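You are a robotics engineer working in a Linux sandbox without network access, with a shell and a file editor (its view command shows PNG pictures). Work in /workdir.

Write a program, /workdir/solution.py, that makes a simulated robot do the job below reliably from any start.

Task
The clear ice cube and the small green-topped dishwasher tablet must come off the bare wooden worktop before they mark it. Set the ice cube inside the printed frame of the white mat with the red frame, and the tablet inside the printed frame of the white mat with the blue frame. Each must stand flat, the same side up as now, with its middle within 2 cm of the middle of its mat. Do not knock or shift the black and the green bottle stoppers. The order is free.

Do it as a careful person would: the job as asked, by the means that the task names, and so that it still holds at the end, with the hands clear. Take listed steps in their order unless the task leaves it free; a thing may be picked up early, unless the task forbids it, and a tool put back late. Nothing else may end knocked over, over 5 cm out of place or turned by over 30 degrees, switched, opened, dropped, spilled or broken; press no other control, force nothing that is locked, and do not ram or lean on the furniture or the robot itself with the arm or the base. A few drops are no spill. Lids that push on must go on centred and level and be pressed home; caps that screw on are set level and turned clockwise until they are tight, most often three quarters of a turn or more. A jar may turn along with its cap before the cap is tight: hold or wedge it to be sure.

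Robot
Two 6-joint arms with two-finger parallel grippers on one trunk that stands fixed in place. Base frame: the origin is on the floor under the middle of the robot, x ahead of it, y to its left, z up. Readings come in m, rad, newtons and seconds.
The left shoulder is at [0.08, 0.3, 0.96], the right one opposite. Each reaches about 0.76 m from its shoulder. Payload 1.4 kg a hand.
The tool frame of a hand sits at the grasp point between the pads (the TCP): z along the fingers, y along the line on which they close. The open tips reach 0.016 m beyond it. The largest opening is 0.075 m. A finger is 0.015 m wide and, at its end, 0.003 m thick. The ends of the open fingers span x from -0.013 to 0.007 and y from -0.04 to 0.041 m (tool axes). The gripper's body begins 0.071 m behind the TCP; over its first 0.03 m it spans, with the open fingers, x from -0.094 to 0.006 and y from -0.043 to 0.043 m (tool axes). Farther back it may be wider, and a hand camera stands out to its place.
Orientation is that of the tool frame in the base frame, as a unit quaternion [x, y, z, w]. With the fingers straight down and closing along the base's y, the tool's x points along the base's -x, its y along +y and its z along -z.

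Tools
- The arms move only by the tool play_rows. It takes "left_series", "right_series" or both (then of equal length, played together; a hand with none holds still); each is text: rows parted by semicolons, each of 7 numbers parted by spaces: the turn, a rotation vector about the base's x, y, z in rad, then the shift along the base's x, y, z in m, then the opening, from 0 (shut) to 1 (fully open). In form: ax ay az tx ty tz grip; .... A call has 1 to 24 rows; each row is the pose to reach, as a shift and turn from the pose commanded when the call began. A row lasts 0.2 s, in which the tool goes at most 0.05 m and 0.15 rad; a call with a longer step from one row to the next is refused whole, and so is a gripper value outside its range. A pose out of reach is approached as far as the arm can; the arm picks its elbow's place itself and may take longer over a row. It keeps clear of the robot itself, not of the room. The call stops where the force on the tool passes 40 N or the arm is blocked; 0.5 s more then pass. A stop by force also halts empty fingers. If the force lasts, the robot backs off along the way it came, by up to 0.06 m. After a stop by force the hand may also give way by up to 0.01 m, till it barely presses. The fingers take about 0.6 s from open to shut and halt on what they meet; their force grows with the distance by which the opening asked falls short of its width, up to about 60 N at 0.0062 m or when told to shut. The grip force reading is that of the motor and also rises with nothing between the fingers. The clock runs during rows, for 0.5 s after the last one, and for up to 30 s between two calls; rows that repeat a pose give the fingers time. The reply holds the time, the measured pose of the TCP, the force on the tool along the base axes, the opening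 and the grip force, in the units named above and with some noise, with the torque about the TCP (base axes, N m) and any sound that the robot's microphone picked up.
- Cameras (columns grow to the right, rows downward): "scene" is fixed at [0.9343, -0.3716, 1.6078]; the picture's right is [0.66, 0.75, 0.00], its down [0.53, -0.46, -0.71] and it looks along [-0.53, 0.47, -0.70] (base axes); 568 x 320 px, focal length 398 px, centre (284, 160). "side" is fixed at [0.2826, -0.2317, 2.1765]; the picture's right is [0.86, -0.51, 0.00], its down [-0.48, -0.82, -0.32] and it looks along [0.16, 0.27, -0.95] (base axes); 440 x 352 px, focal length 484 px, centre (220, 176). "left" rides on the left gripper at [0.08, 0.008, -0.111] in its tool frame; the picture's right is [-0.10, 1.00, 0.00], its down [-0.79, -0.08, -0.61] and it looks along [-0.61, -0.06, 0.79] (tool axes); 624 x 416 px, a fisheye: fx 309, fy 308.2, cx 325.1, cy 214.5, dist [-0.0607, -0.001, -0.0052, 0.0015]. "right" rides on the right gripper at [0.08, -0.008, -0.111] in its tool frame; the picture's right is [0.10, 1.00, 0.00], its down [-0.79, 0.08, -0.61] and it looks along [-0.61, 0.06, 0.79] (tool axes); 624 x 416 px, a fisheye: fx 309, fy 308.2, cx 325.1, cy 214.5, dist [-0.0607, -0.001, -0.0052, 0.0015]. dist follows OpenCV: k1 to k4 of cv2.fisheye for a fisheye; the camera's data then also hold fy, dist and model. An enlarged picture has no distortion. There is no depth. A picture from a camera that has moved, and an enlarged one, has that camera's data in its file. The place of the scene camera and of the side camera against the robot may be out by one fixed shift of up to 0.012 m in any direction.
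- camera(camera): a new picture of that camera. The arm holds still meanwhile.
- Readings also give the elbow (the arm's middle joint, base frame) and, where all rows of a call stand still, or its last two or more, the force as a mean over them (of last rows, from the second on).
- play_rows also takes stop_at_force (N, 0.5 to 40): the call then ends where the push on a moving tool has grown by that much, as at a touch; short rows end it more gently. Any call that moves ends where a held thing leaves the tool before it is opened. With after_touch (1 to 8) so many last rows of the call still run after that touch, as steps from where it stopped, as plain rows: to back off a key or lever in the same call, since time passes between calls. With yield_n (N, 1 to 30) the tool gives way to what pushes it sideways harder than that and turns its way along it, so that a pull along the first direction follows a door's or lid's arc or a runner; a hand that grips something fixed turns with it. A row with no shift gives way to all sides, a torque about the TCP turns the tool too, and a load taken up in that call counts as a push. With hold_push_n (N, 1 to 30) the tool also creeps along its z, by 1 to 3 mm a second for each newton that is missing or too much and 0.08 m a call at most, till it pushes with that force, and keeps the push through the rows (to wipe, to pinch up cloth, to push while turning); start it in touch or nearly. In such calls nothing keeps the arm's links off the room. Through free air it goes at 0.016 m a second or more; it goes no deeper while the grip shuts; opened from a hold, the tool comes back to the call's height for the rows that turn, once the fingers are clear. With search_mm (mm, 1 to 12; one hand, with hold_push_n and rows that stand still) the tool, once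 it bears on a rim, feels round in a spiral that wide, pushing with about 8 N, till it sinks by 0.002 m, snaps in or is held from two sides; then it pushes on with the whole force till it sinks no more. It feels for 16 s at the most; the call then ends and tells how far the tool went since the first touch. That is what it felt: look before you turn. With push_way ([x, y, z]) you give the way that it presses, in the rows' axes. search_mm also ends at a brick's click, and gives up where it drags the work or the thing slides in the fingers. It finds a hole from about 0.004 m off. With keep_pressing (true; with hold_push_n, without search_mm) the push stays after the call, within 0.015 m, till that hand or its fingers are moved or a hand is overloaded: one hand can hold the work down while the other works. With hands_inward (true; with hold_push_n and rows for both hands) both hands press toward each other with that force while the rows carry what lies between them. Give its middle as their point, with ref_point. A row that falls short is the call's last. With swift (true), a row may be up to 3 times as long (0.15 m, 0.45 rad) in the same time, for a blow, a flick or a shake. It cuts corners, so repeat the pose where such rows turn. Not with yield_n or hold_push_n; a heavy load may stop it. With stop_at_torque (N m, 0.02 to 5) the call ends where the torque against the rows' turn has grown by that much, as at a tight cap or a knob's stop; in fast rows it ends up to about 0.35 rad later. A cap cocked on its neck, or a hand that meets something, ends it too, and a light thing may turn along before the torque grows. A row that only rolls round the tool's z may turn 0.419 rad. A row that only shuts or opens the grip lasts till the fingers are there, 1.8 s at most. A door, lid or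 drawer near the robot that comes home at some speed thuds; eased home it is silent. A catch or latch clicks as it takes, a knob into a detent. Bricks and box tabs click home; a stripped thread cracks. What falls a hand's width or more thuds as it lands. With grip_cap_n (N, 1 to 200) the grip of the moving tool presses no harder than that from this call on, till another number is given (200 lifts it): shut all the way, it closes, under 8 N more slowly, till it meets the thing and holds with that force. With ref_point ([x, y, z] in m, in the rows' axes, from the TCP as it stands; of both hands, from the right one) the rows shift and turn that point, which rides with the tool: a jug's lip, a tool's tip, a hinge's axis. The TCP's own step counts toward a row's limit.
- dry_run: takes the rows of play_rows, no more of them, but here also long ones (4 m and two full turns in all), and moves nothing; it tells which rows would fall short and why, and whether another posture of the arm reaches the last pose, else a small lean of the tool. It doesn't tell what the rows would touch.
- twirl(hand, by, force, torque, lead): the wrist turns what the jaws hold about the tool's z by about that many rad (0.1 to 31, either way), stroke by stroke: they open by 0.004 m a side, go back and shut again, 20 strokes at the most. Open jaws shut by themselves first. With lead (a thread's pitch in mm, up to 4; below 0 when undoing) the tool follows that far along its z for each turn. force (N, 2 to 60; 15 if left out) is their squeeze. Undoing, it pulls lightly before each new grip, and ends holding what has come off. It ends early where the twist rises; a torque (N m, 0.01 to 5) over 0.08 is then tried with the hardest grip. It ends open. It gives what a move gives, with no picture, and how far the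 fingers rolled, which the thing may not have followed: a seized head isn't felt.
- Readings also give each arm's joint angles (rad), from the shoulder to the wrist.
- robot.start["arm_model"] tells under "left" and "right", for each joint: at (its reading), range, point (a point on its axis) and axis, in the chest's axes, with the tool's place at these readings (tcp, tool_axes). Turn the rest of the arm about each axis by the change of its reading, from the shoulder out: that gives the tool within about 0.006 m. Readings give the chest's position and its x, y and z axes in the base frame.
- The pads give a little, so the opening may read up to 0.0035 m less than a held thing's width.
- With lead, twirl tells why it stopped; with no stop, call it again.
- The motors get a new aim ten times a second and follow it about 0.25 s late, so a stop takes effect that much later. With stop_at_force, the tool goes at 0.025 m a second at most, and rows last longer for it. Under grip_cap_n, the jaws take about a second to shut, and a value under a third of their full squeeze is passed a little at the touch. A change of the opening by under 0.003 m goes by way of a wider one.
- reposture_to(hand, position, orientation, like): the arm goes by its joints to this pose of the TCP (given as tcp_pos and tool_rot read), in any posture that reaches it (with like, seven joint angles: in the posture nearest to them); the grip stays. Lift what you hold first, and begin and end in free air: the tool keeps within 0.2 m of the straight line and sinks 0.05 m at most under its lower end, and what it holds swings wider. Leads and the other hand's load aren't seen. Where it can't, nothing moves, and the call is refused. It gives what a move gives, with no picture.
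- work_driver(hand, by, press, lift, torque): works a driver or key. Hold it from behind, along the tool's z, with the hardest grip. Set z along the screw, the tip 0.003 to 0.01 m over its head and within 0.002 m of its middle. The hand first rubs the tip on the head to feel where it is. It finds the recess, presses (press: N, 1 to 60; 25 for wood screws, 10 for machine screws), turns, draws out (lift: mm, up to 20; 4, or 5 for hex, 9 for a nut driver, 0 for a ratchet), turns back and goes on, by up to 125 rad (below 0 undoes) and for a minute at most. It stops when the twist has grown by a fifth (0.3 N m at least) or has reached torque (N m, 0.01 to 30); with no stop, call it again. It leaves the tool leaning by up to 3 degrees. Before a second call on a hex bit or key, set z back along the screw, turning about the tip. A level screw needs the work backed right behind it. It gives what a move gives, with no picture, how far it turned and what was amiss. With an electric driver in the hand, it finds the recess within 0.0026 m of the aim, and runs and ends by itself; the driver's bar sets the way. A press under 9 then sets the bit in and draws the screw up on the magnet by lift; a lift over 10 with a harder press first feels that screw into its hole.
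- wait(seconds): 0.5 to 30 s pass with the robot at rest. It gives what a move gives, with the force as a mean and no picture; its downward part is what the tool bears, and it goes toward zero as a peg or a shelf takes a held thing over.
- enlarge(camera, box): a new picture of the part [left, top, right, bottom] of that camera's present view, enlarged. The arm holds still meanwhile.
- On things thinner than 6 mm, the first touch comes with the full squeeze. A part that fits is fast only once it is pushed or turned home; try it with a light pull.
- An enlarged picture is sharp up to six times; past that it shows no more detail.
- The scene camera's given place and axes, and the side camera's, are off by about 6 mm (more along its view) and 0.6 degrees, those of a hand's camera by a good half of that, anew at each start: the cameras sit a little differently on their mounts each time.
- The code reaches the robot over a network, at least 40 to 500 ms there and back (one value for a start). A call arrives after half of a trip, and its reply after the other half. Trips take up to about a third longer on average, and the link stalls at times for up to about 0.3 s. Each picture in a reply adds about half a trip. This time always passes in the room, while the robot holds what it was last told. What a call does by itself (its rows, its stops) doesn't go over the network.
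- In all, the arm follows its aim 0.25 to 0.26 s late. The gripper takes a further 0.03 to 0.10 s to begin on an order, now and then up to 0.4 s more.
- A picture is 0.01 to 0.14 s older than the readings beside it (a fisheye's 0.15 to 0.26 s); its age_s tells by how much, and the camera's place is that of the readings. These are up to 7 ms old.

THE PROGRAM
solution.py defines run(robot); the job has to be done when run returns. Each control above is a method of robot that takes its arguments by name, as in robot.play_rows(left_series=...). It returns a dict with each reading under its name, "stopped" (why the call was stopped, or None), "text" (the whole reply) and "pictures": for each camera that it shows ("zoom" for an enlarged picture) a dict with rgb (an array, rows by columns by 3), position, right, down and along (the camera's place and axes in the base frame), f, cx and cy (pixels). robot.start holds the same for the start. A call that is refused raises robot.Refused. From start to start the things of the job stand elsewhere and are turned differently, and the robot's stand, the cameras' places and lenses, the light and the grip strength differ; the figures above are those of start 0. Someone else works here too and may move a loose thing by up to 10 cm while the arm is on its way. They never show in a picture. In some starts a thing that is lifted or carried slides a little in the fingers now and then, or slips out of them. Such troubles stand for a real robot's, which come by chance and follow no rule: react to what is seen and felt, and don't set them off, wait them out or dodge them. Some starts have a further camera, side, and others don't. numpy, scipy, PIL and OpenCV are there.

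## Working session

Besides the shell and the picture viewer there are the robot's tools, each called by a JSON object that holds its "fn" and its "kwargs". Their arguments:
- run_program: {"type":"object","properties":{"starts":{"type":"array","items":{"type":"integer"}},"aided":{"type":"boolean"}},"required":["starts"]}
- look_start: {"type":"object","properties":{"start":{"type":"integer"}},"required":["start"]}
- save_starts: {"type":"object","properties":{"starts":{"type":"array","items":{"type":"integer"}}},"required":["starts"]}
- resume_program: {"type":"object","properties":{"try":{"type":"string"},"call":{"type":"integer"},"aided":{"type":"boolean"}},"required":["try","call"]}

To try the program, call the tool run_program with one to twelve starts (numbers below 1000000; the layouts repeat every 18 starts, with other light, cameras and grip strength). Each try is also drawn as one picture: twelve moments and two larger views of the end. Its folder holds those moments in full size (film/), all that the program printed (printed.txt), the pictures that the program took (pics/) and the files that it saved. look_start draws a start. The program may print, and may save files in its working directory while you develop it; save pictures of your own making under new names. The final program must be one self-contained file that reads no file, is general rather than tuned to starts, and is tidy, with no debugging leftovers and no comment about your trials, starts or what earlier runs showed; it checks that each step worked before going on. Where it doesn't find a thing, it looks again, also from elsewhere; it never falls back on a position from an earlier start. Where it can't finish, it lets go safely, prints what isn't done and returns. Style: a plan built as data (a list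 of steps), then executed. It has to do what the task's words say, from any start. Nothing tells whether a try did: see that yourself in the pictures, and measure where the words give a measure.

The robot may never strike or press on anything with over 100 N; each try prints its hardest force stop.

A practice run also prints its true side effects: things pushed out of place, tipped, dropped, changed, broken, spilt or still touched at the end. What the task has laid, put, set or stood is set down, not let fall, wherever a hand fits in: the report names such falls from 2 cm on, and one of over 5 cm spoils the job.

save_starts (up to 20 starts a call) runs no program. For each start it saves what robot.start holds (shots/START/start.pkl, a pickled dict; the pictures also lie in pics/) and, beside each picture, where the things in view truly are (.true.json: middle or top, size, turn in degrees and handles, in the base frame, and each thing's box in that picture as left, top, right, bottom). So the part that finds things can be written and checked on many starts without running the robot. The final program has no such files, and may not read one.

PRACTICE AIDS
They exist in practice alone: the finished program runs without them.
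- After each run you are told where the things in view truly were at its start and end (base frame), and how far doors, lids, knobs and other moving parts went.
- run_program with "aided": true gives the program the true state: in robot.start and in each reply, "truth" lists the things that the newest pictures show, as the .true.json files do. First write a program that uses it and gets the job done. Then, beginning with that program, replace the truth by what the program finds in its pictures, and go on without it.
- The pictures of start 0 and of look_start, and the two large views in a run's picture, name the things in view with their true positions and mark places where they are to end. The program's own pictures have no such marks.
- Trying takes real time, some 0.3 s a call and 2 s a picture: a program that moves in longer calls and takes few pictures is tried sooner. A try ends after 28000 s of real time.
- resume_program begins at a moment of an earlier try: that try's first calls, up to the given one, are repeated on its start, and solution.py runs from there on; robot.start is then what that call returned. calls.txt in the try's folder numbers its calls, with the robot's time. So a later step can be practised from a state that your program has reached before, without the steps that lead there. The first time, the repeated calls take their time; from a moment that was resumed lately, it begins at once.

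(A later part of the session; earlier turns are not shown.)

View /workdir/runs/014_start3/film.png

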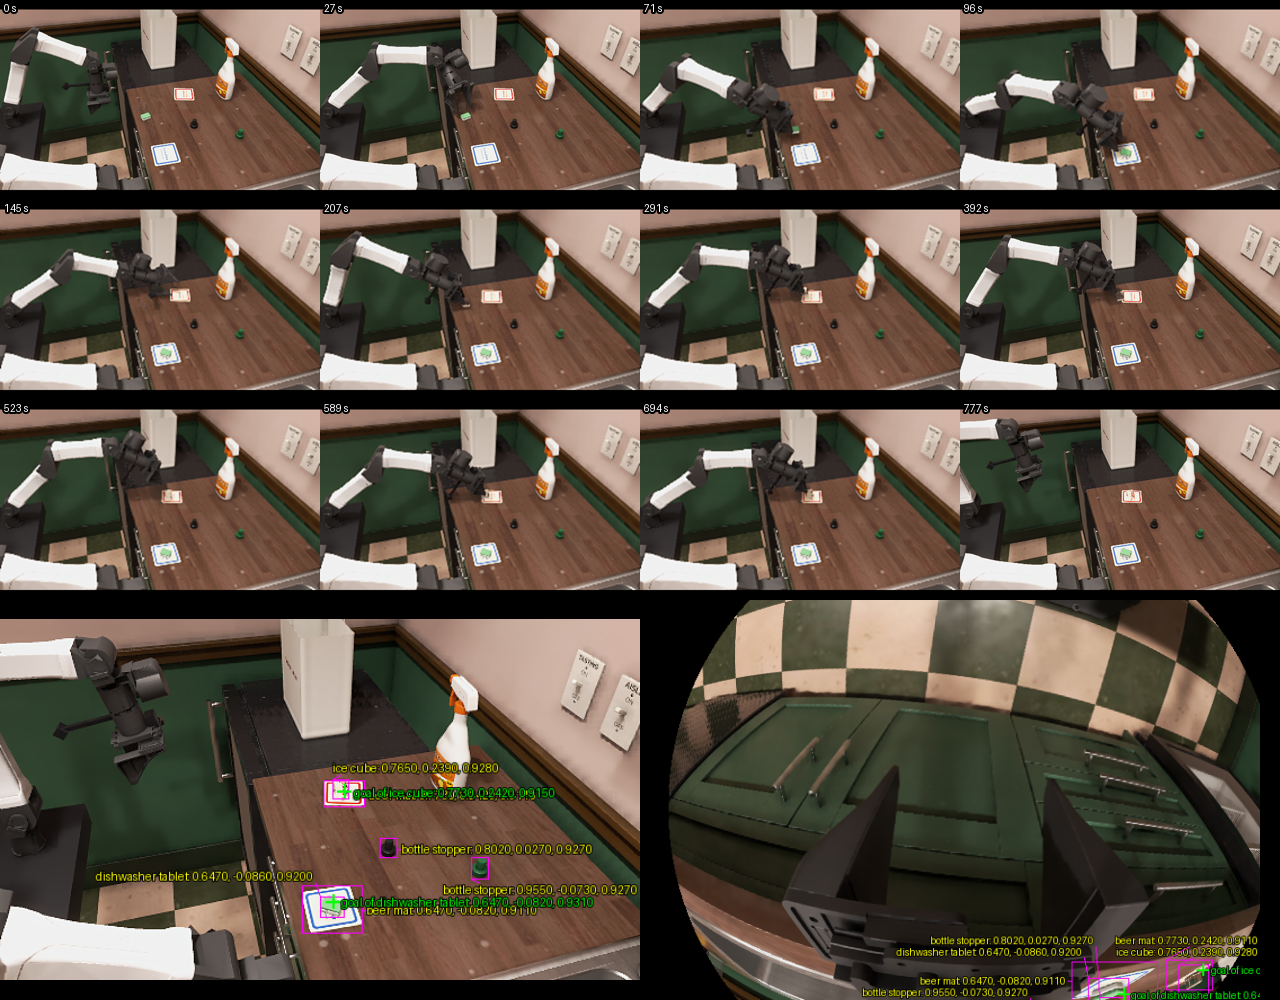

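```bash
cd /workdir; ls; wc -l src/*; cat build.sh; cat ed.py
```

```text
__pycache__
build.sh
data.py
digest.py
ed.py
herr.pkl
layouts.pkl
lib.py
look.py
mont.py
pics
rec.pkl
runs
shots
sol.py
solution.py
src
src_bak_012
start0
summ.py
t_col.py
t_det.py
t_dist.py
t_fing.py
t_fixed.py
t_fric.py
t_fric2.py
t_fric3.py
t_g.py
t_hand.py
t_hand2.py
t_herr.py
t_lay.py
t_mats.py
t_onmat.py
t_onmat2.py
t_onmat3.py
t_onmat4.py
t_plan.py
t_rec.py
t_show.py
t_spot.py
t_v.py
v
   78 src/a_head.py
  100 src/b_view.py
  211 src/c_outline.py
  141 src/d_belief.py
  250 src/e_arm.py
  169 src/f_eyes.py
  242 src/g_plan.py
  312 src/h_job.py
   78 src/z_dev.py
 1581 total
#!/bin/bash
cd /workdir; cat src/[a-y]_*.py > sol.py
if [ "$1" = dev ]; then cat sol.py src/z_dev.py > solution.py; elif [ "$1" = final ]; then cp sol.py solution.py; fi
def sub(f,a,b,n=1):
    f=f if '/' in f or f.startswith(('t_','look')) else __import__('glob').glob(f'/workdir/src/{f}_*.py')[0]
    s=open(f).read(); assert a in s,(f,a); open(f,'w').write(s.replace(a,b,n))
```

```bash
cd /workdir; cat src/a_head.py src/b_view.py src/d_belief.py
```

```text
"""Set the ice cube on the red-framed mat and the dishwasher tablet on the blue-framed mat."""
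import re
from collections import Counter, namedtuple
from copy import copy
from functools import cached_property
from itertools import chain, product

import cv2
import numpy as np
from scipy.ndimage import maximum_filter
from scipy.spatial.transform import Rotation

UP = np.array([0.0, 0.0, 1.0])
DEG = np.pi / 180
WORKTOP_Z = 0.91
WORKTOP_MIDDLE, NEAREST_WORKTOP = np.array([0.6, 0.0]), 0.28

# Half sizes, height and yaw symmetry; the pixels per metre needed to find it; the outline scores that
# confirm it where it is expected and that settle a search for it.
Kind = namedtuple("Kind", "half height period resolution fair sure")
ICE, TABLET = "ice cube", "tablet"
RED_MAT, BLUE_MAT = "red-framed mat", "blue-framed mat"
MATS = (RED_MAT, BLUE_MAT)
# The two stoppers, and room for whatever else looks like one and has to be kept clear of.
STOPPERS = tuple(f"stopper {number}" for number in range(1, 5))
KINDS = {
    TABLET: Kind((0.019, 0.0135), 0.016, 180 * DEG, 600, 0.65, 0.78),
    **dict.fromkeys(MATS, Kind((0.047, 0.047), 0.002, 90 * DEG, 200, 0.42, 0.68)),
    **dict.fromkeys(STOPPERS, Kind((0.016, 0.016), 0.035, 0.0, 600, 0.50, 0.63)),
    ICE: Kind((0.016, 0.016), 0.032, 90 * DEG, 1000, 0.50, 0.76),
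}
MAT_OF = {ICE: RED_MAT, TABLET: BLUE_MAT}
NEEDED = {ICE, TABLET, *MATS}
SOUGHT = NEEDED | set(STOPPERS[:2])
FRAME_INNER, FRAME_OUTER = 0.0365, 0.0411
ICE_ROUNDING = 0.003
MAT_THICKNESS = KINDS[RED_MAT].height


class Setback(Exception):
    """A step did not work out, so the rest of the plan has to be made anew."""


def unit(vectors):
    return vectors / (np.linalg.norm(vectors, axis=-1, keepdims=True) + 1e-12)


def turn(vector):
    return Rotation.from_rotvec(vector).as_matrix()


def wrap(angle, period=2 * np.pi):
    return (angle + period / 2) % period - period / 2


def towards(heading):
    return np.stack([np.cos(heading), np.sin(heading), np.zeros_like(heading)], -1)


def on_worktop(place, height=0.0):
    place = np.asarray(place, float)[..., :2]
    return np.concatenate([place, np.full(place.shape[:-1] + (1,), WORKTOP_Z + height)], -1)


def apart(a, b):
    return float(np.hypot(a[0] - b[0], a[1] - b[1]))


def size_of(name):
    return float(np.hypot(*KINDS[name].half)) if KINDS[name].period else KINDS[name].half[0]


def grid(*axes):
    return np.stack(np.meshgrid(*axes, indexing="ij"), -1)


def blur(image, sigma):
    return cv2.GaussianBlur(image, (0, 0), sigma)


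# ---------------------------------------------------------------- pictures

class View:
    """A picture with the place and the lens of its camera."""

    def __init__(self, picture, camera):
        self.camera = camera
        self.rgb = np.asarray(picture["rgb"], np.float32)
        self.eye = np.array(picture["position"], float)
        self.axes = Rotation.from_matrix([picture[k] for k in ("right", "down", "along")]).as_matrix()
        self.focal = np.array([picture["f"], picture.get("fy", picture["f"])], float)
        self.centre = np.array([picture["cx"], picture["cy"]], float)
        self.fisheye = picture["dist"] if picture.get("model") == "fisheye" else None
        self.size = np.array(self.rgb.shape[1::-1])
        self.hidden = np.zeros(self.rgb.shape[:2], np.uint8)
        self.given_eye, self.given_axes = self.eye, self.axes
        self.pivot, self.frame = self.eye, self.axes.T

    def over(self, level):
        """The same view for things that stand so far above the worktop."""
        view = copy(self)
        view.eye, view.given_eye, view.pivot = np.array([self.eye, self.given_eye, self.pivot]) - level * UP
        return view

    def lens(self, local):
        """Pixels of points given in the camera's axes."""
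        if self.fisheye is None:
            scale = 1 / np.maximum(local[..., 2], 1e-4)
        else:
            radius = np.hypot(local[..., 0], local[..., 1]) + 1e-12
            angle = np.arctan2(radius, local[..., 2])
            bend = np.polyval([*self.fisheye[::-1], 1.0], np.minimum(angle, 1.3) ** 2)
            scale = angle * bend / radius
        return self.centre + self.focal * local[..., :2] * scale[..., None]

    def project(self, points):
        return self.lens((points - self.eye) @ self.axes.T)

    @staticmethod
    def sample(image, pixels):
        flat = np.float32(pixels).reshape(-1, 2) - np.float32(0.5)
        width = int(np.sqrt(len(flat))) + 1
        rows = np.pad(flat, ((0, width * width - len(flat)), (0, 0))).reshape(width, width, 2)
        values = cv2.remap(image, rows, None, cv2.INTER_LINEAR, borderMode=cv2.BORDER_REPLICATE)
        return values.ravel()[:len(flat)].reshape(pixels.shape[:-1])

    def shows(self, pixels):
        inside = ((pixels > 3) & (pixels < self.size - 3)).all(-1)
        if self.fisheye is not None:
            inside &= np.linalg.norm((pixels - self.centre) / self.focal, axis=-1) < 0.98
        cell = np.clip(pixels, 0, self.size - 1).astype(int)
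        return inside & (self.hidden[cell[..., 1], cell[..., 0]] == 0)

    def hide(self, points):
        """Marks what lies behind the solid spanned by these points as not seen."""
        pixels = np.clip(self.project(points), -4000, 4000)
        cv2.fillConvexPoly(self.hidden, cv2.convexHull(np.int32(pixels)), 1)

    def pixels_per_metre(self, points):
        return self.focal[0] / np.linalg.norm(points - self.eye, axis=-1)

    @cached_property
    def light(self):
        return np.log(self.rgb @ np.float32([0.35, 0.45, 0.2]) + 12)

    @cached_property
    def dark(self):
        return -np.log(self.rgb[..., 0] + 12)

    @cached_property
    def green(self):
        red, green = self.rgb[..., 0], self.rgb[..., 1]
        return (green - red) / (green + red + 24)

    @cached_property
    def dark_or_green(self):
        return self.dark + 2 * self.green

    @cached_property
    def blue(self):
        red, blue = self.rgb[..., 0], self.rgb[..., 2]
        return (blue - red) / (blue + red + 24)

    @cached_property
    def lines(self):
        """Structure tensor of the finest detail, which the wood lacks and the edges of the ice have."""
        fine = blur(self.light, 0.7) - blur(self.light, 1.8)
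        across, down = (cv2.Sobel(fine, cv2.CV_32F, *order, scale=1 / 8) for order in ((1, 0), (0, 1)))
        return [blur(product, 1.0) for product in (across * across, across * down, down * down)]

    @cached_property
    def detail(self):
        return 0.5 * np.log(self.lines[0] + self.lines[2] + np.float32(1e-3 ** 2))

    def line_strength(self, pixels, normals):
        xx, xy, yy = (self.sample(part, pixels) for part in self.lines)
        x, y = normals[..., 0], normals[..., 1]
        return 0.5 * np.log(np.maximum(xx * x * x + 2 * xy * x * y + yy * y * y, 0) + 1e-3 ** 2)


# ---------------------------------------------------------------- what is known

class Belief:
    """The things' poses and the cameras' errors (shift and turn), with their joint uncertainty."""

    def __init__(self):
        self.slots, self.mean, self.spread = {}, np.zeros(0), np.zeros((0, 0))
        self.known = set()

    def __getitem__(self, key):
        return self.mean[self.slots[key]].copy()

    def reset(self, key, value, sigmas):
        if key not in self.slots:
            self.slots[key] = slice(len(self.mean), len(self.mean) + len(value))
            self.mean, self.spread = np.pad(self.mean, (0, len(value))), np.pad(self.spread, (0, len(value)))
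        slot = self.slots[key]
        self.mean[slot] = value
        self.spread[slot, :] = self.spread[:, slot] = 0
        self.loosen(key, sigmas)

    def loosen(self, key, sigmas):
        self.spread[self.slots[key], self.slots[key]] += np.diag(np.square(sigmas))

    def shift(self, name, way, sigmas):
        """Notes that a thing was slid this way; what stands on a mat goes with it."""
        for thing in self.known:
            if thing != name and name in MATS and apart(self[thing], self[name]) < KINDS[name].half[0]:
                self.shift(thing, way, sigmas)
        self.mean[self.slots[name]] += way
        self.loosen(name, sigmas)

    def place(self, name, pose, sigma):
        self.reset(name, pose, [sigma, sigma, 8 * DEG])
        self.known.add(name)

    def aim(self, view):
        """Puts the view's camera where it is believed to be."""
        error = self[view.camera]
        spin = turn(view.frame @ error[3:])
        view.eye = view.pivot + view.frame @ error[:3] + spin @ (view.given_eye - view.pivot)
        view.axes = view.given_axes @ spin.T

    def slopes(self, view, name, points, directions):
        """How far a thing's points go along these directions in the picture for each change of the belief."""
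        nudged = view.project(points[:, None] + 1e-4 * np.eye(3)) - view.project(points)[:, None]
        pull = np.sum(nudged * directions[:, None], -1) / 1e-4
        rows = np.zeros((len(points), len(self.mean)))
        rows[:, self.slots[name]] = np.c_[pull[:, :2], np.cross(points - on_worktop(self[name]), pull)[:, 2]]
        rows[:, self.slots[view.camera]] = -np.c_[pull @ view.frame, np.cross(points - view.pivot, pull) @ view.frame]
        return rows

    def doubt(self, view, name):
        """Standard error, on the worktop, of the place where the view is expected to show a thing."""
        rows = self.slopes(view, name, np.array([on_worktop(self[name])] * 2), np.eye(2))
        rows = np.linalg.solve(rows[:, self.slots[name]][:, :2], rows)
        return np.sqrt(np.linalg.eigvalsh(rows @ self.spread @ rows.T)[-1])

    def edge_misses(self, view, name, reach):
        """Slopes, misses in pixels and weights of a thing's edge points against the edges nearby."""
        parts = []
        scale = view.pixels_per_metre(on_worktop(self[name]))
        sigma = np.hypot(0.5, (0.0009 if name == ICE else 0.0004) * scale)
        offsets = np.linspace(-1, 1, 25) * max(reach * scale, 1.5)
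        for edges in outline(name, self[name], view.eye):
            pixels, normals, gaps = in_picture(view, edges)
            narrow = np.broadcast_to(gaps if name == ICE else np.minimum(gaps, 1.2), (len(offsets), len(gaps)))
            response = edge_response(view, edges, pixels + offsets[:, None, None] * normals, normals, narrow)
            misses = offsets[response.argmax(0)]
            usable = view.shows(pixels) & (response.max(0) > 0.3)
            weights = usable * 8 / len(gaps) / (sigma ** 2 + (misses * 0.001 / reach) ** 2)
            parts.append((self.slopes(view, name, edges.points, normals), misses, weights))
        return [np.concatenate(part) for part in zip(*parts)]

    def fuse(self, view, name, seen, least_score):
        """Takes in a thing's outline, which the view shows near the pose `seen`, if it fits well enough."""
        def marks(pose):
            return np.repeat(on_worktop(pose[:2] + 0.012 * towards(pose[2] + np.array([0, np.pi]))[:, :2]), 2, 0)

        def adjust(rows, misses, weights):
            hessian = information + rows.T @ (rows * weights[:, None])
            self.mean += np.linalg.solve(hessian, rows.T @ (weights * misses) - information @ (self.mean - prior))
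            self.aim(view)
            return hessian

        prior, information = self.mean.copy(), np.linalg.inv(self.spread)
        directions, goal = np.tile(np.eye(2), (2, 1)), view.project(marks(seen))
        for _ in range(3):
            points = marks(self[name])
            adjust(self.slopes(view, name, points, directions), np.sum((goal - view.project(points)) * directions, -1), np.ones(4))
        for reach in (0.003, 0.002, 0.0012):
            adjust(*self.edge_misses(view, name, reach))
        score = match(view, outline(name, self[name], view.eye), np.zeros((1, 3)), 0.6, 0.45)[0]
        surprise = (self.mean - prior) @ information @ (self.mean - prior)
        fits = score >= least_score and surprise < 40
        if fits:
            rows, misses, weights = self.edge_misses(view, name, 0.0012)
            self.spread = np.linalg.inv(adjust(rows, misses, weights * np.clip((score - 0.25) / 0.65, 0.3, 1) ** 5))
        else:
            self.mean = prior
            self.aim(view)
        return fits

    def in_view(self, view, name):
        """Whether the view shows enough of a thing's expected place to tell if it is there."""
        pose = self[name]
        middle = on_worktop(pose, KINDS[name].height / 2)
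        slope = (view.eye[2] - WORKTOP_Z) / np.linalg.norm(view.eye - middle)
        if slope < (0.2 if name in MATS else 0.14) or view.pixels_per_metre(middle) < KINDS[name].resolution:
            return False
        points = np.concatenate([edges.points for edges in outline(name, pose, view.eye)])
        return view.shows(view.project(points)).mean() > (0.45 if name in MATS else 0.7)

    def off_mats(self, name):
        """How far a small thing's middle is outside the nearest mat."""
        mats = [self[mat] for mat in MATS if mat in self.known and name not in MATS]
        offsets = [(on_worktop(self[name]) - on_worktop(mat)) @ turn(mat[2] * UP) for mat in mats]
        return min((np.abs(offset).max() for offset in offsets), default=1.0) - KINDS[RED_MAT].half[0]

    def level(self, name):
        return MAT_THICKNESS if self.off_mats(name) < 0.004 else 0.0

    def track(self, view, name):
        """Looks for a thing where it is expected, and takes in what is seen of it."""
        view = view.over(self.level(name))
        self.aim(view)
        self.loosen(name, [0.0007, 0.0007, 0.3 * DEG])
        pose, radius = self[name], np.clip(3 * self.doubt(view, name), 0.006, 0.054)
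        yaw_steps = np.ceil(np.sqrt(np.diag(self.spread)[self.slots[name]][2]) / (3 * DEG)) + 1
        yaws = pose[2] + 5 * DEG * np.arange(-yaw_steps, yaw_steps + 1)
        score, seen = best_pose(view, name, pose, radius, 0.002 if radius > 0.015 else 0.001, yaws, needed=0.45)
        if score < KINDS[name].sure + 0.1:
            better, elsewhere = best_pose(view, name, pose, radius + 0.016, 0.002, yaws, needed=0.45)
            if better > max(score + 0.1, KINDS[name].sure):
                score, seen = better, elsewhere
                self.loosen(name, [0.01, 0.01, 5 * DEG])
        plausible = looks_right(view, name, seen) or self.off_mats(name) < 0.02
        least_score = KINDS[name].fair if plausible else np.inf if name in MATS else KINDS[name].sure
        return score > least_score / 2 and self.fuse(view, name, seen, least_score)
```

```bash
cd /workdir; cat src/g_plan.py
```

```text
# ---------------------------------------------------------------- choosing grips and routes

# The hand's lean, the height of its TCP over the thing's foot, and how far the thing's middle is ahead of it.
Grip = namedtuple("Grip", "lean height ahead")
# Where a thing is to go: onto a mat, or to a spot (x, y, yaw) where the other hand takes it over.
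Goal = namedtuple("Goal", "mat spot")
# `twist` is the hand's heading against the thing's yaw.
Choice = namedtuple("Choice", "cost grip twist opening")
QUARTERS = np.arange(4) * np.pi / 2
LOW_CARRY, HIGH_CARRY, LONGEST_LEG = 0.016, 0.047, 0.036
FINGER_HULL = np.r_[FINGER_FRONT, along_line(FINGER_FRONT, 1), FINGER_BACK[:3] + FINGER_FRONT[:3] * [0, 1, 0]]
HAND_BALLS = np.array([[*HAND_CAMERA, HAND_CAMERA_RADIUS + 0.004], [0.05, 0, -0.105, 0.016], [0.02, 0, -0.09, 0.016],
                       *([0.006, y, -0.063, 0.006] for y in np.linspace(-0.06, 0.06, 7)),
                       *([x, y, -0.086, 0.018] for x in (-0.08, -0.055, -0.03) for y in (-0.028, 0.028))])
# What lies too far to be worked on is drawn in with a fingertip, to this distance from the arm's base.
EASY_REACH, STROKE_LEAN, LONGEST_STROKE = 0.675, 67 * DEG, 0.04


class Load(namedtuple("Load", "name grip yaw width opening origin slide")):
    """A held thing with its grip as taken, its yaw against the hand's heading, the opening to let it go with,
    where it was taken, and how far it has slid down since."""

    @property
    def depth(self):
        return np.abs(towards(self.yaw)[:2]) @ KINDS[self.name].half

    @property
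    def overlap(self):
        """How far the fingertips reach down its sides."""
        return KINDS[self.name].height - self.slide - self.grip.height + tips_below(self.grip.lean)

    @property
    def corners(self):
        corners = box_corners(KINDS[self.name].half, -self.slide, KINDS[self.name].height) @ turn(self.yaw * UP).T
        return (corners + [self.grip.ahead, 0, -self.grip.height]) @ tool_frame(0.0, self.grip.lean)

    def foot(self, hand):
        return hand.tcp + self.grip.ahead * towards(heading_of(hand.frame)) - self.grip.height * UP

    def pose(self, hand):
        return np.array([*self.foot(hand)[:2], heading_of(hand.frame) + self.yaw])


def tips_below(lean):
    return 0.016 * np.cos(lean) + 0.007 * np.sin(lean)


def grips_for(name):
    """The grips that keep the fingertips and the hand's camera off the worktop, with their costs."""
    options = []
    for lean in np.arange(30, 61, 2) * DEG:
        tips, camera = tips_below(lean), HAND_CAMERA_RADIUS - HAND_CAMERA @ tool_frame(0.0, lean)[2]
        height = max(tips + KINDS[name].height / 5, camera + 0.004)
        share = (height - tips) / KINDS[name].height
        for extra in () if share > 0.56 else (0.0,) if lean < 47 * DEG else (0.0, 0.006, 0.011):
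            cost = 0.3 * ((lean - 38 * DEG) / (15 * DEG)) ** 2 + 3 * (share - 0.2) + 120 * extra
            options.append((cost, Grip(lean, height, 0.007 * np.sin(lean) + extra)))
    return options


def hand_at(grip, places, headings, level=0.0):
    """Poses of a hand that holds a thing at these places, `level` above the worktop."""
    tcp = on_worktop(places, grip.height + level) - grip.ahead * towards(headings)
    return Pose(tcp, np.broadcast_to(tool_frame(headings, grip.lean), tcp.shape + (3,)))


def raised(pose, height):
    """The pose lifted and drawn back a little, which needs no more reach."""
    return Pose(pose.tcp + height * (UP - 0.45 * ahead_of(pose.frame)), pose.frame)


def fingertip_at(point, heading, roll):
    """Pose of the open hand, rolled on its side where it reaches farthest, with its lower fingertip at the point."""
    frame = tool_frame(heading, STROKE_LEAN) @ turn(roll * UP)
    return Pose(point - frame @ [0.001, -np.sign(frame[2, 1]) * (FULL_OPENING / 2 + 0.002), 0.015], frame)


def clearance(pose, opening, obstacles, load=None):
    """Least gap between the hand, with its load, and upright drums given as (x, y, radius, height)."""
    points = np.concatenate(on_fingers(FINGER_HULL, opening) + ([] if load is None else [load.corners]))
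    balls = np.r_[np.c_[points, np.full(len(points), 0.002)], HAND_BALLS]
    middles, gap = in_base(pose, balls[:, :3]), np.ones(pose.tcp.shape[:-1])
    for x, y, radius, height in obstacles:
        beside = np.hypot(middles[..., 0] - x, middles[..., 1] - y) - radius
        gap = np.minimum(gap, (np.maximum(beside, middles[..., 2] - WORKTOP_Z - height) - balls[:, 3]).min(-1))
    return gap


def stance_cost(arm, pose, opening, obstacles):
    """How awkward it is to come down to a pose and leave it again; infinite where it can't be done."""
    reach = np.minimum(arm.spare_reach(pose), arm.spare_reach(raised(pose, LOW_CARRY)) + 0.002)
    gap = np.min([clearance(raised(pose, height), opening, obstacles) for height in (0, 0.015, 0.03)], 0)
    swing = wrap(heading_of(pose.frame) - arm.bearing(pose.tcp))
    cost = 0.8 * swing ** 2
    for room, ample, weight in ((reach, 0.03, 1), (reach, 0.012, 2), (gap, 0.025, 4)):
        cost = cost + weight * np.clip(1 - room / ample, 0, 1) ** 2
    return np.where((reach > LEAST_REACH - 0.002) & (gap > 0.002) & (np.abs(swing) < 70 * DEG), cost, np.inf)


class Planner:
    """Chooses arms, grips and routes from what is believed now."""

    def __init__(self, belief, arms):
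        self.belief, self.arms = belief, arms

    def obstacles(self, name):
        others = [other for other in self.belief.known if other != name and other not in MATS]
        return [(*self.belief[other][:2], size_of(other), KINDS[other].height + MAT_THICKNESS) for other in others]

    def over_worktop(self, places, margin):
        """Whether places lie among the things, where there is sure to be worktop."""
        rims = [self.belief[name][:2] + KINDS[name].half[1] * circle(12) for name in self.belief.known]
        hull = cv2.convexHull(np.float32(np.concatenate(rims)))
        return np.array([cv2.pointPolygonTest(hull, (float(x), float(y)), True) > margin for x, y in places])

    def pick_pose(self, name, grip, twist):
        pose = self.belief[name]
        return hand_at(grip, pose, pose[2] + twist, self.belief.level(name))

    def pick_choice(self, arm, name, grip, obstacles):
        """The best way to take the thing with this grip; the closing fingers square it up if need be."""
        askew = np.array([0, -8, 8, -16, 16, -24, 24]) * DEG
        half, options = np.array(KINDS[name].half), []
        for quarter in QUARTERS:
            across = 2 * np.abs(towards(quarter + np.pi / 2)[:2]) @ half
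            for room in (0.026, 0.016):
                opening = min(across + room, FULL_OPENING)
                costs = stance_cost(arm, self.pick_pose(name, grip, quarter + askew), opening, obstacles)
                costs += 0.07 * (askew / (8 * DEG)) ** 2 + 25 * (across - 2 * half[1])
                costs += 200 * np.maximum(0.024 - (opening - across - 2 * half[0] * np.abs(np.sin(askew))), 0) ** 1.2
                options.append(Choice(costs.min(), grip, quarter + askew[costs.argmin()], opening))
        return min(options, key=lambda choice: choice.cost)

    def place_choice(self, arm, goal, grip, opening, obstacles):
        """Cost and heading of the best way to set a thing down with this grip."""
        if goal.mat:
            headings = arm.bearing(self.belief[goal.mat]) + np.arange(-66, 67, 6) * DEG
        else:
            headings = wrap(goal.spot[2] + QUARTERS)
        poses, shortfalls = self.place_pose(arm, goal, grip, headings)
        costs = stance_cost(arm, poses, opening, obstacles) + 100 * shortfalls
        return costs.min(), headings[costs.argmin()]

    def place_pose(self, arm, goal, grip, heading):
        """The hand's pose to set a thing down, and how far it stays short of the middle of a far mat."""
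        if not goal.mat:
            return hand_at(grip, goal.spot, heading), 0.0
        pose = hand_at(grip, self.belief[goal.mat], heading, MAT_THICKNESS)
        shortfall = np.clip(0.012 - arm.spare_reach(pose), 0, 0.008)
        return Pose(pose.tcp - shortfall[..., None] * towards(arm.bearing(pose.tcp)), pose.frame), shortfall

    def choose(self, arm, name, goal):
        """The best grip with which this arm can both take the thing and set it down."""
        obstacles, options = self.obstacles(name), []
        for cost, grip in grips_for(name):
            choice = self.pick_choice(arm, name, grip, obstacles)
            if np.isfinite(choice.cost):
                cost += self.place_choice(arm, goal, grip, choice.opening, obstacles)[0]
            options.append(choice._replace(cost=choice.cost + cost))
        return min(options, key=lambda choice: choice.cost)

    def free_spots(self, name):
        steps = np.arange(-0.3, 0.31, 0.025)
        spots = (self.belief[name][:2] + self.belief[MAT_OF[name]][:2]) / 2 + grid(steps, steps).reshape(-1, 2)
        for other in self.belief.known - {name}:
            spots = spots[np.linalg.norm(spots - self.belief[other][:2], axis=-1) > size_of(other) + 0.026]
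        return spots[self.over_worktop(spots, 0.008)]

    def relays(self, name, goal):
        """Ways to move a thing in two goes, by a free spot on the worktop, as (cost, legs)."""
        spots, obstacles = self.free_spots(name), self.obstacles(name)
        headings = np.arange(-90, 90, 15) * DEG
        opening = 2 * KINDS[name].half[0] + 0.026
        firsts, seconds = [], []
        for arm in self.arms.values() if len(spots) else ():
            first = second = np.full((len(spots), 6), np.inf)
            for cost, grip in grips_for(name)[::2]:
                at_spot = cost + stance_cost(arm, hand_at(grip, spots[:, None], headings), opening, obstacles)
                at_spot = at_spot.reshape(-1, 2, 6).min(1)
                first = np.minimum(first, at_spot + self.pick_choice(arm, name, grip, obstacles).cost)
                second = np.minimum(second, at_spot + self.place_choice(arm, goal, grip, opening, obstacles)[0])
            firsts.append((arm, first))
            seconds.append((arm, second))
        for (giver, first), (taker, second) in product(firsts, seconds):
            spot, heading = np.unravel_index(np.argmin(first + second), first.shape)
            stop = Goal(None, np.array([*spots[spot], headings[heading]]))
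            yield np.min(first + second) + 2.0, [(giver, stop), (taker, goal)]

    def legs(self, name):
        """The cheapest way to get a thing onto its mat: its cost, and the arm and goal of each leg."""
        goal = Goal(MAT_OF[name], None)
        ways = [(self.choose(arm, name, goal).cost, [(arm, goal)]) for arm in self.arms.values()]
        if min(cost for cost, _ in ways) > 3.0:
            ways += self.relays(name, goal)
        return min(ways, key=lambda way: way[0])

    def stroke(self, arm, name, end):
        """The hand's pose at the start of a stroke that slides a thing towards `end`, and the way from there."""
        place, heading = self.belief[name], arm.bearing(self.belief[name])
        way = on_worktop(end) - on_worktop(place)
        way *= min(1.0, LONGEST_STROKE / np.linalg.norm(way))
        near_side = -unit(way) * np.sign(way @ towards(heading))
        touch = on_worktop(place, KINDS[name].height) + (KINDS[name].half[1] - 0.012) * near_side
        obstacles, options = self.obstacles(name), []
        for roll in (-np.pi / 2, np.pi / 2):
            pose = fingertip_at(touch, heading, roll)
            along = Pose(pose.tcp + np.outer(np.linspace(0, 1, 5), way), pose.frame)
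            options.append((clearance(along, FULL_OPENING, obstacles).min(), pose))
        gap, pose = max(options, key=lambda option: option[0])
        in_the_way = [other for other in self.belief.known - {name}
                      if apart(self.belief[other], place) > size_of(name) - 0.02
                      and apart(self.belief[other], place + way) < size_of(other) + size_of(name) - 0.008]
        if gap < 0.003 or in_the_way or arm.spare_reach(pose) < -0.005:
            raise Setback(f"no fingertip can slide the {name}")
        return pose, way

    def route(self, arm, end):
        """Poses by which to carry the load to above its end pose: low and round what is in the way, or over it.

        The first one is straight above or below the hand.
        """
        start, obstacles = arm.pose, self.obstacles(arm.load.name)
        shares = np.linspace(0, 1, 25)
        headings = heading_of(start.frame) + shares * wrap(heading_of(end.frame) - heading_of(start.frame))
        frames = tool_frame(headings, arm.load.grip.lean)
        routes = []
        for lift, swerve in product((LOW_CARRY, HIGH_CARRY), np.arange(-0.09, 0.1, 0.03)):
            last = raised(end, lift + arm.load.slide).tcp
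            first = np.array([*start.tcp[:2], last[2]])
            bow = swerve * np.sin(np.pi * shares)[:, None] * unit(np.cross(UP, last - first))
            poses = arm.within_reach(Pose(first + shares[:, None] * (last - first) + bow, frames))
            gaps = clearance(poses, arm.width, obstacles, arm.load)
            wanted = np.minimum(0.016 if lift == LOW_CARRY else 0.008, np.interp(shares, [0, 0.2, 0.8, 1], [gaps[0], 0.02, 0.02, gaps[-1]]))
            cost = 600 * np.max(wanted - gaps).clip(0) + 8 * abs(swerve) + 1.5 * (lift == HIGH_CARRY)
            cost += 3 * (abs(swerve) > 0.01 and not self.over_worktop(poses.tcp[:, :2], -0.015).all())
            routes.append((cost, poses))
        poses = min(routes, key=lambda route: route[0])[1]
        length = np.linalg.norm(np.diff(poses.tcp, axis=0), axis=-1).sum()
        stops = np.linspace(0, 24, int(length / LONGEST_LEG) + 2).round().astype(int)
        return [Pose(poses.tcp[stop], poses.frame[stop]) for stop in stops]
```

```bash
cd /workdir; cat src/h_job.py
```

```text
# ---------------------------------------------------------------- the job

Step = namedtuple("Step", "action arguments")
TRAVEL_Z = WORKTOP_Z + 0.09
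GRIP_FORCE = 20
WELL_PLACED, PLACED = 0.012, 0.017
MOST_PLANS, MOST_LEGS, MOST_STROKES = 20, 30, 5
PRESS_DEPTH = 0.016
# Heights and turns from which the hand looks at a thing, one after the other until it is seen.
HOVERS = [(0.085, 0.0), (0.085, 0.0), (0.065, 18 * DEG), (0.11, -18 * DEG), (0.085, 0.0)]
ONLOOKER = Grip(45 * DEG, 0.025, 0.01)
# Reaches and outward headings from which a hand looks over the worktop, clear of what stands at its ends.
LOOK_OUTS = [(0.42, -30 * DEG), (0.27, 10 * DEG)]


class Job:
    """Makes plans and carries out their steps."""

    def __init__(self, robot):
        self.belief = Belief()
        self.arms = {side: Arm(robot, side, self.belief) for side in ("left", "right")}
        self.eyes = Eyes(robot, self.belief, self.arms)
        self.planner = Planner(self.belief, self.arms)
        self.out, self.placings, self.homes = set(), Counter(), {}
        self.choice, self.heading = None, None

    def in_place(self, name):
        """Whether a thing is on the middle of its mat; the first try has to be well within what is asked."""
        mat, tolerance = MAT_OF[name], WELL_PLACED if self.placings[name] < 2 else PLACED
        return {name, mat} <= self.belief.known and apart(self.belief[name], self.belief[mat]) < tolerance

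    def plan(self):
        """The steps that remain to be done."""
        names = [name for name, mat in MAT_OF.items() if {name, mat} <= self.belief.known]
        ways = {name: self.planner.legs(name) for name in names if not self.in_place(name)}
        steps = []
        for name in sorted(ways, key=lambda name: ways[name][0] + (name == TABLET)):
            cost, legs = ways[name]
            if not np.isfinite(cost):
                steps += [Step(self.draw_in, (thing,)) for thing in (name, MAT_OF[name])]
                names.remove(name)
                continue
            for arm, goal in legs:
                steps += [Step(action, (arm, name, goal))
                          for action in (self.approach, self.pick_up, self.carry, self.set_down, self.inspect)]
        steps += [Step(self.push_back, (MAT_OF[name],)) for name in names if MAT_OF[name] in self.homes]
        return steps + [Step(self.clear_hands, ())] + [Step(self.review, (name,)) for name in names]

    def survey(self):
        """Finds the things with the fixed cameras, and what they don't show with the hands' cameras."""
        self.eyes.survey(self.eyes.fixed)
        for arm, (reach, outward) in product(self.arms.values(), LOOK_OUTS):
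            if SOUGHT <= self.belief.known:
                return
            self.bring_out(arm)
            heading = outward * np.sign(arm.base[1])
            arm.move(Pose(on_worktop(arm.base + reach * towards(heading), 0.15), tool_frame(heading, 15 * DEG)))
            self.eyes.look(arm)
            self.eyes.survey([arm.side])
        if NEEDED - self.belief.known:
            self.clear_hands()
            self.eyes.mistakes.clear()
            self.eyes.survey(self.eyes.fixed)

    def rise(self, arm):
        """Lifts the hand to where it can travel over everything."""
        pose = arm.pose
        if pose.tcp[2] < TRAVEL_Z - 0.015:
            lift = TRAVEL_Z - pose.tcp[2]
            arm.move(Pose(pose.tcp + min(lift, 0.04) * UP - 0.01 * ahead_of(pose.frame), pose.frame), 0.012)
            if lift > 0.05:
                arm.move(raised(arm.pose, TRAVEL_Z - arm.pose.tcp[2]))

    def park(self, arm):
        self.rise(arm)
        arm.move(Pose(np.array([arm.base[0] + 0.25, arm.base[1], TRAVEL_Z + 0.02]), tool_frame(0.0, 10 * DEG)))
        self.out.remove(arm)

    def clear_hands(self):
        for arm in list(self.out):
            self.park(arm)

    def bring_out(self, arm):
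        for other in self.out - {arm}:
            self.park(other)
        self.out.add(arm)
        self.rise(arm)

    def look_closely(self, arm, name, stance):
        """Looks at a thing from above the pose that stance() gives, and from elsewhere until it is seen."""
        self.bring_out(arm)
        arm.opening = FULL_OPENING
        for height, swing in HOVERS:
            pose = stance()
            arm.move(raised(Pose(pose.tcp, turn(swing * UP) @ pose.frame), height))
            if name in self.eyes.look(arm, [name]) and apart(stance().tcp, pose.tcp) < 0.04:
                return
        self.eyes.mistakes.append((name, self.belief[name]))
        self.belief.known.discard(name)
        raise Setback(f"the hand's camera doesn't show the {name}")

    def approach(self, arm, name, goal):
        """Brings the open hand over the thing, and chooses the grip from what the hand's camera shows."""
        def stance():
            self.choice = self.planner.choose(arm, name, goal)
            if not np.isfinite(self.choice.cost):
                raise Setback(f"the {arm.side} arm can't move the {name}")
            return self.planner.pick_pose(name, self.choice.grip, self.choice.twist)

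        self.look_closely(arm, name, stance)
        arm.settle(raised(stance(), HOVERS[0][0]), 0.012, pace=0.03, tries=1)

    def pick_up(self, arm, name, goal):
        """Comes down round the thing, looking on the way, grips it and lifts it."""
        _, grip, twist, opening = self.choice
        arm.opening, expected = opening, self.belief[name]
        for lift in (KINDS[name].height + 0.012, 0.006):
            arm.settle(raised(self.planner.pick_pose(name, grip, twist), lift), 0.004, tries=3)
            seen = name in self.eyes.look(arm, [name] if lift > 0.01 else [])
            if (lift > 0.01 and not seen) or apart(self.belief[name], expected) > 0.015:
                raise Setback(f"the {name} is not where it was")
            pose = self.planner.pick_pose(name, grip, twist)
            if clearance(pose, opening, self.planner.obstacles(name)) < 0.001:
                raise Setback(f"something is in the way of the {name}")
        if arm.settle(pose, 0.0022, pace=0.005) > 0.006:
            raise Setback(f"the hand doesn't get down to the {name}")

        arm.set_opening(0.0, grip_cap_n=GRIP_FORCE)
        pose, origin, quarter = arm.pose, self.belief[name], round(twist / (np.pi / 2))
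        if not -0.005 < arm.width - 2 * KINDS[name].half[1 - quarter % 2] < 0.003:
            arm.set_opening(opening)
            raise Setback(f"the fingers did not close squarely on the {name}")
        foot = on_worktop(origin, self.belief.level(name))
        heading = heading_of(pose.frame)
        grip = Grip(np.arccos(-pose.frame[2, 2]), pose.tcp[2] - foot[2], (foot - pose.tcp) @ towards(heading))
        arm.load = Load(name, grip, -quarter * np.pi / 2, arm.width, opening, np.array([*origin[:2], heading]), 0.0)
        self.belief.known.discard(name)
        arm.settle(raised(arm.pose, LOW_CARRY), 0.006, pace=0.006, tries=2)

    @staticmethod
    def check_hold(arm):
        if arm.width < arm.load.width - 0.006:
            raise Setback(f"the {arm.load.name} slipped out of the fingers")

    def watch_load(self, arm, needed=()):
        """Follows how the load sits in the fingers, and looks round. Returns the names of the things seen."""
        self.check_hold(arm)
        view = self.eyes.view(arm.side)
        slide = self.eyes.slide(arm, view)
        if slide > arm.load.slide + 0.003:
            arm.load = arm.load._replace(slide=slide)
            if arm.load.overlap < 0.005:
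                raise Setback(f"the {arm.load.name} has slid to the fingertips")
        return self.eyes.look(arm, needed, view)

    def end_pose(self, arm, goal):
        return self.planner.place_pose(arm, goal, arm.load.grip, self.heading)[0]

    def carry(self, arm, name, goal):
        """Takes the load to just above its goal in short legs, and follows the mat if that has been moved."""
        self.watch_load(arm)
        for _ in range(MOST_LEGS):
            cost, self.heading = self.planner.place_choice(arm, goal, arm.load.grip, arm.load.opening, self.planner.obstacles(name))
            if not np.isfinite(cost):
                raise Setback(f"the {name} can't be set down as it is held")
            end = self.end_pose(arm, goal)
            level, stop, *later_stops = self.planner.route(arm, end)
            if not -0.012 < level.tcp[2] - arm.pose.tcp[2] < 0.006:
                arm.settle(level, 0.006, pace=0.008, tries=2)
            arm.move(stop, 0.012)
            seen = self.watch_load(arm)
            if not later_stops and goal.mat and goal.mat not in seen:
                arm.move(raised(stop, 0.02), 0.008)
                self.watch_load(arm, [goal.mat])
            if not later_stops and apart(self.end_pose(arm, goal).tcp, end.tcp) < 0.015:
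                return
        raise Setback(f"the {name} does not get to its place")

    def set_down(self, arm, name, goal):
        pose = self.end_pose(arm, goal)
        arm.settle(raised(pose, 0.008 + arm.load.slide), 0.003, pace=0.008, tries=3)
        self.placings[name] += bool(goal.mat)
        self.lower(arm, pose)

    def lower(self, arm, pose):
        """Brings the load down until it stands, and lets it go."""
        self.check_hold(arm)
        pose = Pose(pose.tcp + (arm.load.slide / 2 - 0.002) * UP, pose.frame)
        arm.settle(pose, 0.002, pace=0.004, tries=1)
        if arm.pose.tcp[2] > pose.tcp[2] + arm.load.slide / 2 + 0.004:
            arm.move(Pose(arm.pose.tcp - 0.004 * UP, pose.frame))
        self.check_hold(arm)
        self.let_go(arm, 0.005)

    def let_go(self, arm, doubt):
        load, arm.load = arm.load, None
        self.belief.place(load.name, load.pose(arm.pose), doubt)
        room = clearance(arm.pose, load.opening, self.planner.obstacles(load.name))
        arm.set_opening(load.opening if room > 0.002 else load.width + 0.008)

    def inspect(self, arm, name, goal):
        """Lifts the hand off the thing and checks that it stands where it should."""
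        self.rise(arm)
        if name not in self.eyes.look(arm, [name]):
            raise Setback(f"the {name} is not seen where it was set down")
        if goal.mat and not self.in_place(name):
            raise Setback(f"the {name} is off the middle of its mat")

    def size_up(self, name):
        """Looks at a thing with the nearer hand's camera. Returns that arm."""
        arm = min(self.arms.values(), key=lambda arm: apart(arm.base, self.belief[name]))
        self.look_closely(arm, name, lambda: hand_at(ONLOOKER, self.belief[name], arm.bearing(self.belief[name])))
        return arm

    def slide_to(self, arm, name, end, tolerance):
        """Presses a fingertip on a thing and slides it over the worktop, stroke by stroke."""
        self.look_closely(arm, name, lambda: self.planner.stroke(arm, name, end)[0])
        for _ in range(MOST_STROKES):
            for lift in (0.03, 0.01):
                arm.settle(raised(self.planner.stroke(arm, name, end)[0], lift), 0.004, tries=3)
                if name not in self.eyes.look(arm, [name]):
                    raise Setback(f"the hand's camera doesn't show the {name}")
            pose, way = self.planner.stroke(arm, name, end)
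            arm.move(Pose(pose.tcp - PRESS_DEPTH * UP, turn(3 * DEG * np.cross(UP, ahead_of(pose.frame))) @ pose.frame), 0.005)
            pressing = arm.pose
            arm.move(Pose(pressing.tcp + way, pressing.frame), 0.005)
            self.belief.shift(name, (arm.pose.tcp - pressing.tcp) * [1, 1, 0], [0.012, 0.012, 6 * DEG])
            arm.move(Pose(arm.pose.tcp + (PRESS_DEPTH + 0.012) * UP, pose.frame), 0.008)
            if name in self.eyes.look(arm, [name]) and apart(self.belief[name], end) < tolerance:
                return self.rise(arm)
        raise Setback(f"the {name} doesn't follow the fingertip")

    def draw_in(self, name):
        """Draws a thing or a mat nearer if it is too far away to be worked on."""
        arm = self.size_up(name)
        if apart(arm.base, self.belief[name]) > EASY_REACH + 0.015:
            if name in MATS:
                self.homes.setdefault(name, self.belief[name])
            self.slide_to(arm, name, arm.base + EASY_REACH * towards(arm.bearing(self.belief[name])), 0.012)

    def push_back(self, mat):
        """Returns a mat that was drawn in to its place."""
        if apart(self.belief[mat], self.homes[mat]) > 0.03:
            self.slide_to(self.size_up(mat), mat, self.homes[mat], 0.025)

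    def review(self, name):
        """Checks, with the hands clear, that the thing still stands on its mat."""
        for camera in self.eyes.fixed:
            view = self.eyes.close_up(self.eyes.view(camera), on_worktop(self.belief[name]), 0.08)
            if all(self.belief.in_view(view, thing) and self.belief.track(view, thing) for thing in (MAT_OF[name], name)):
                break
        else:
            self.size_up(name)
            self.clear_hands()
        if not self.in_place(name):
            raise Setback(f"the {name} is not on the {MAT_OF[name]}")

    def put_aside(self, arm):
        """Frees the hand: what it still holds is set down, where it is or else where it was taken."""
        load = arm.load
        try:
            self.check_hold(arm)
            place = load.pose(arm.pose)
            pose = hand_at(load.grip, place, heading_of(arm.pose.frame))
            if clearance(pose, load.width + 0.008, self.planner.obstacles(load.name), load) > 0.001:
                self.lower(arm, pose)
            else:
                self.carry(arm, load.name, Goal(None, load.origin))
                self.set_down(arm, load.name, Goal(None, load.origin))
        except Setback:
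            if arm.load:
                self.let_go(arm, 0.02)
                self.belief.loosen(load.name, [0, 0, 30 * DEG])
        self.rise(arm)
        self.eyes.look(arm, [load.name])

    def free_hands(self):
        for arm in self.out:
            if arm.load:
                self.put_aside(arm)

    def work(self):
        """One plan, made and carried out; a setback ends it early."""
        self.free_hands()
        if NEEDED - self.belief.known:
            self.survey()
        for step in self.plan():
            step.action(*step.arguments)


def attempt(action):
    try:
        action()
        return True
    except Setback as setback:
        print(f"Setback: {setback}.")
        return False


def run(robot):
    job, plans_ended = Job(robot), 0
    for _ in range(MOST_PLANS):
        if attempt(job.work):
            plans_ended += 1
            if plans_ended == 3 or all(map(job.in_place, MAT_OF)):
                break
    for action in (job.free_hands, job.clear_hands) * 2:
        attempt(action)
    for name, mat in MAT_OF.items():
        print(f"The {name} stands on the {mat}." if job.in_place(name) else f"Not done: the {name} is not on the {mat}.")
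```

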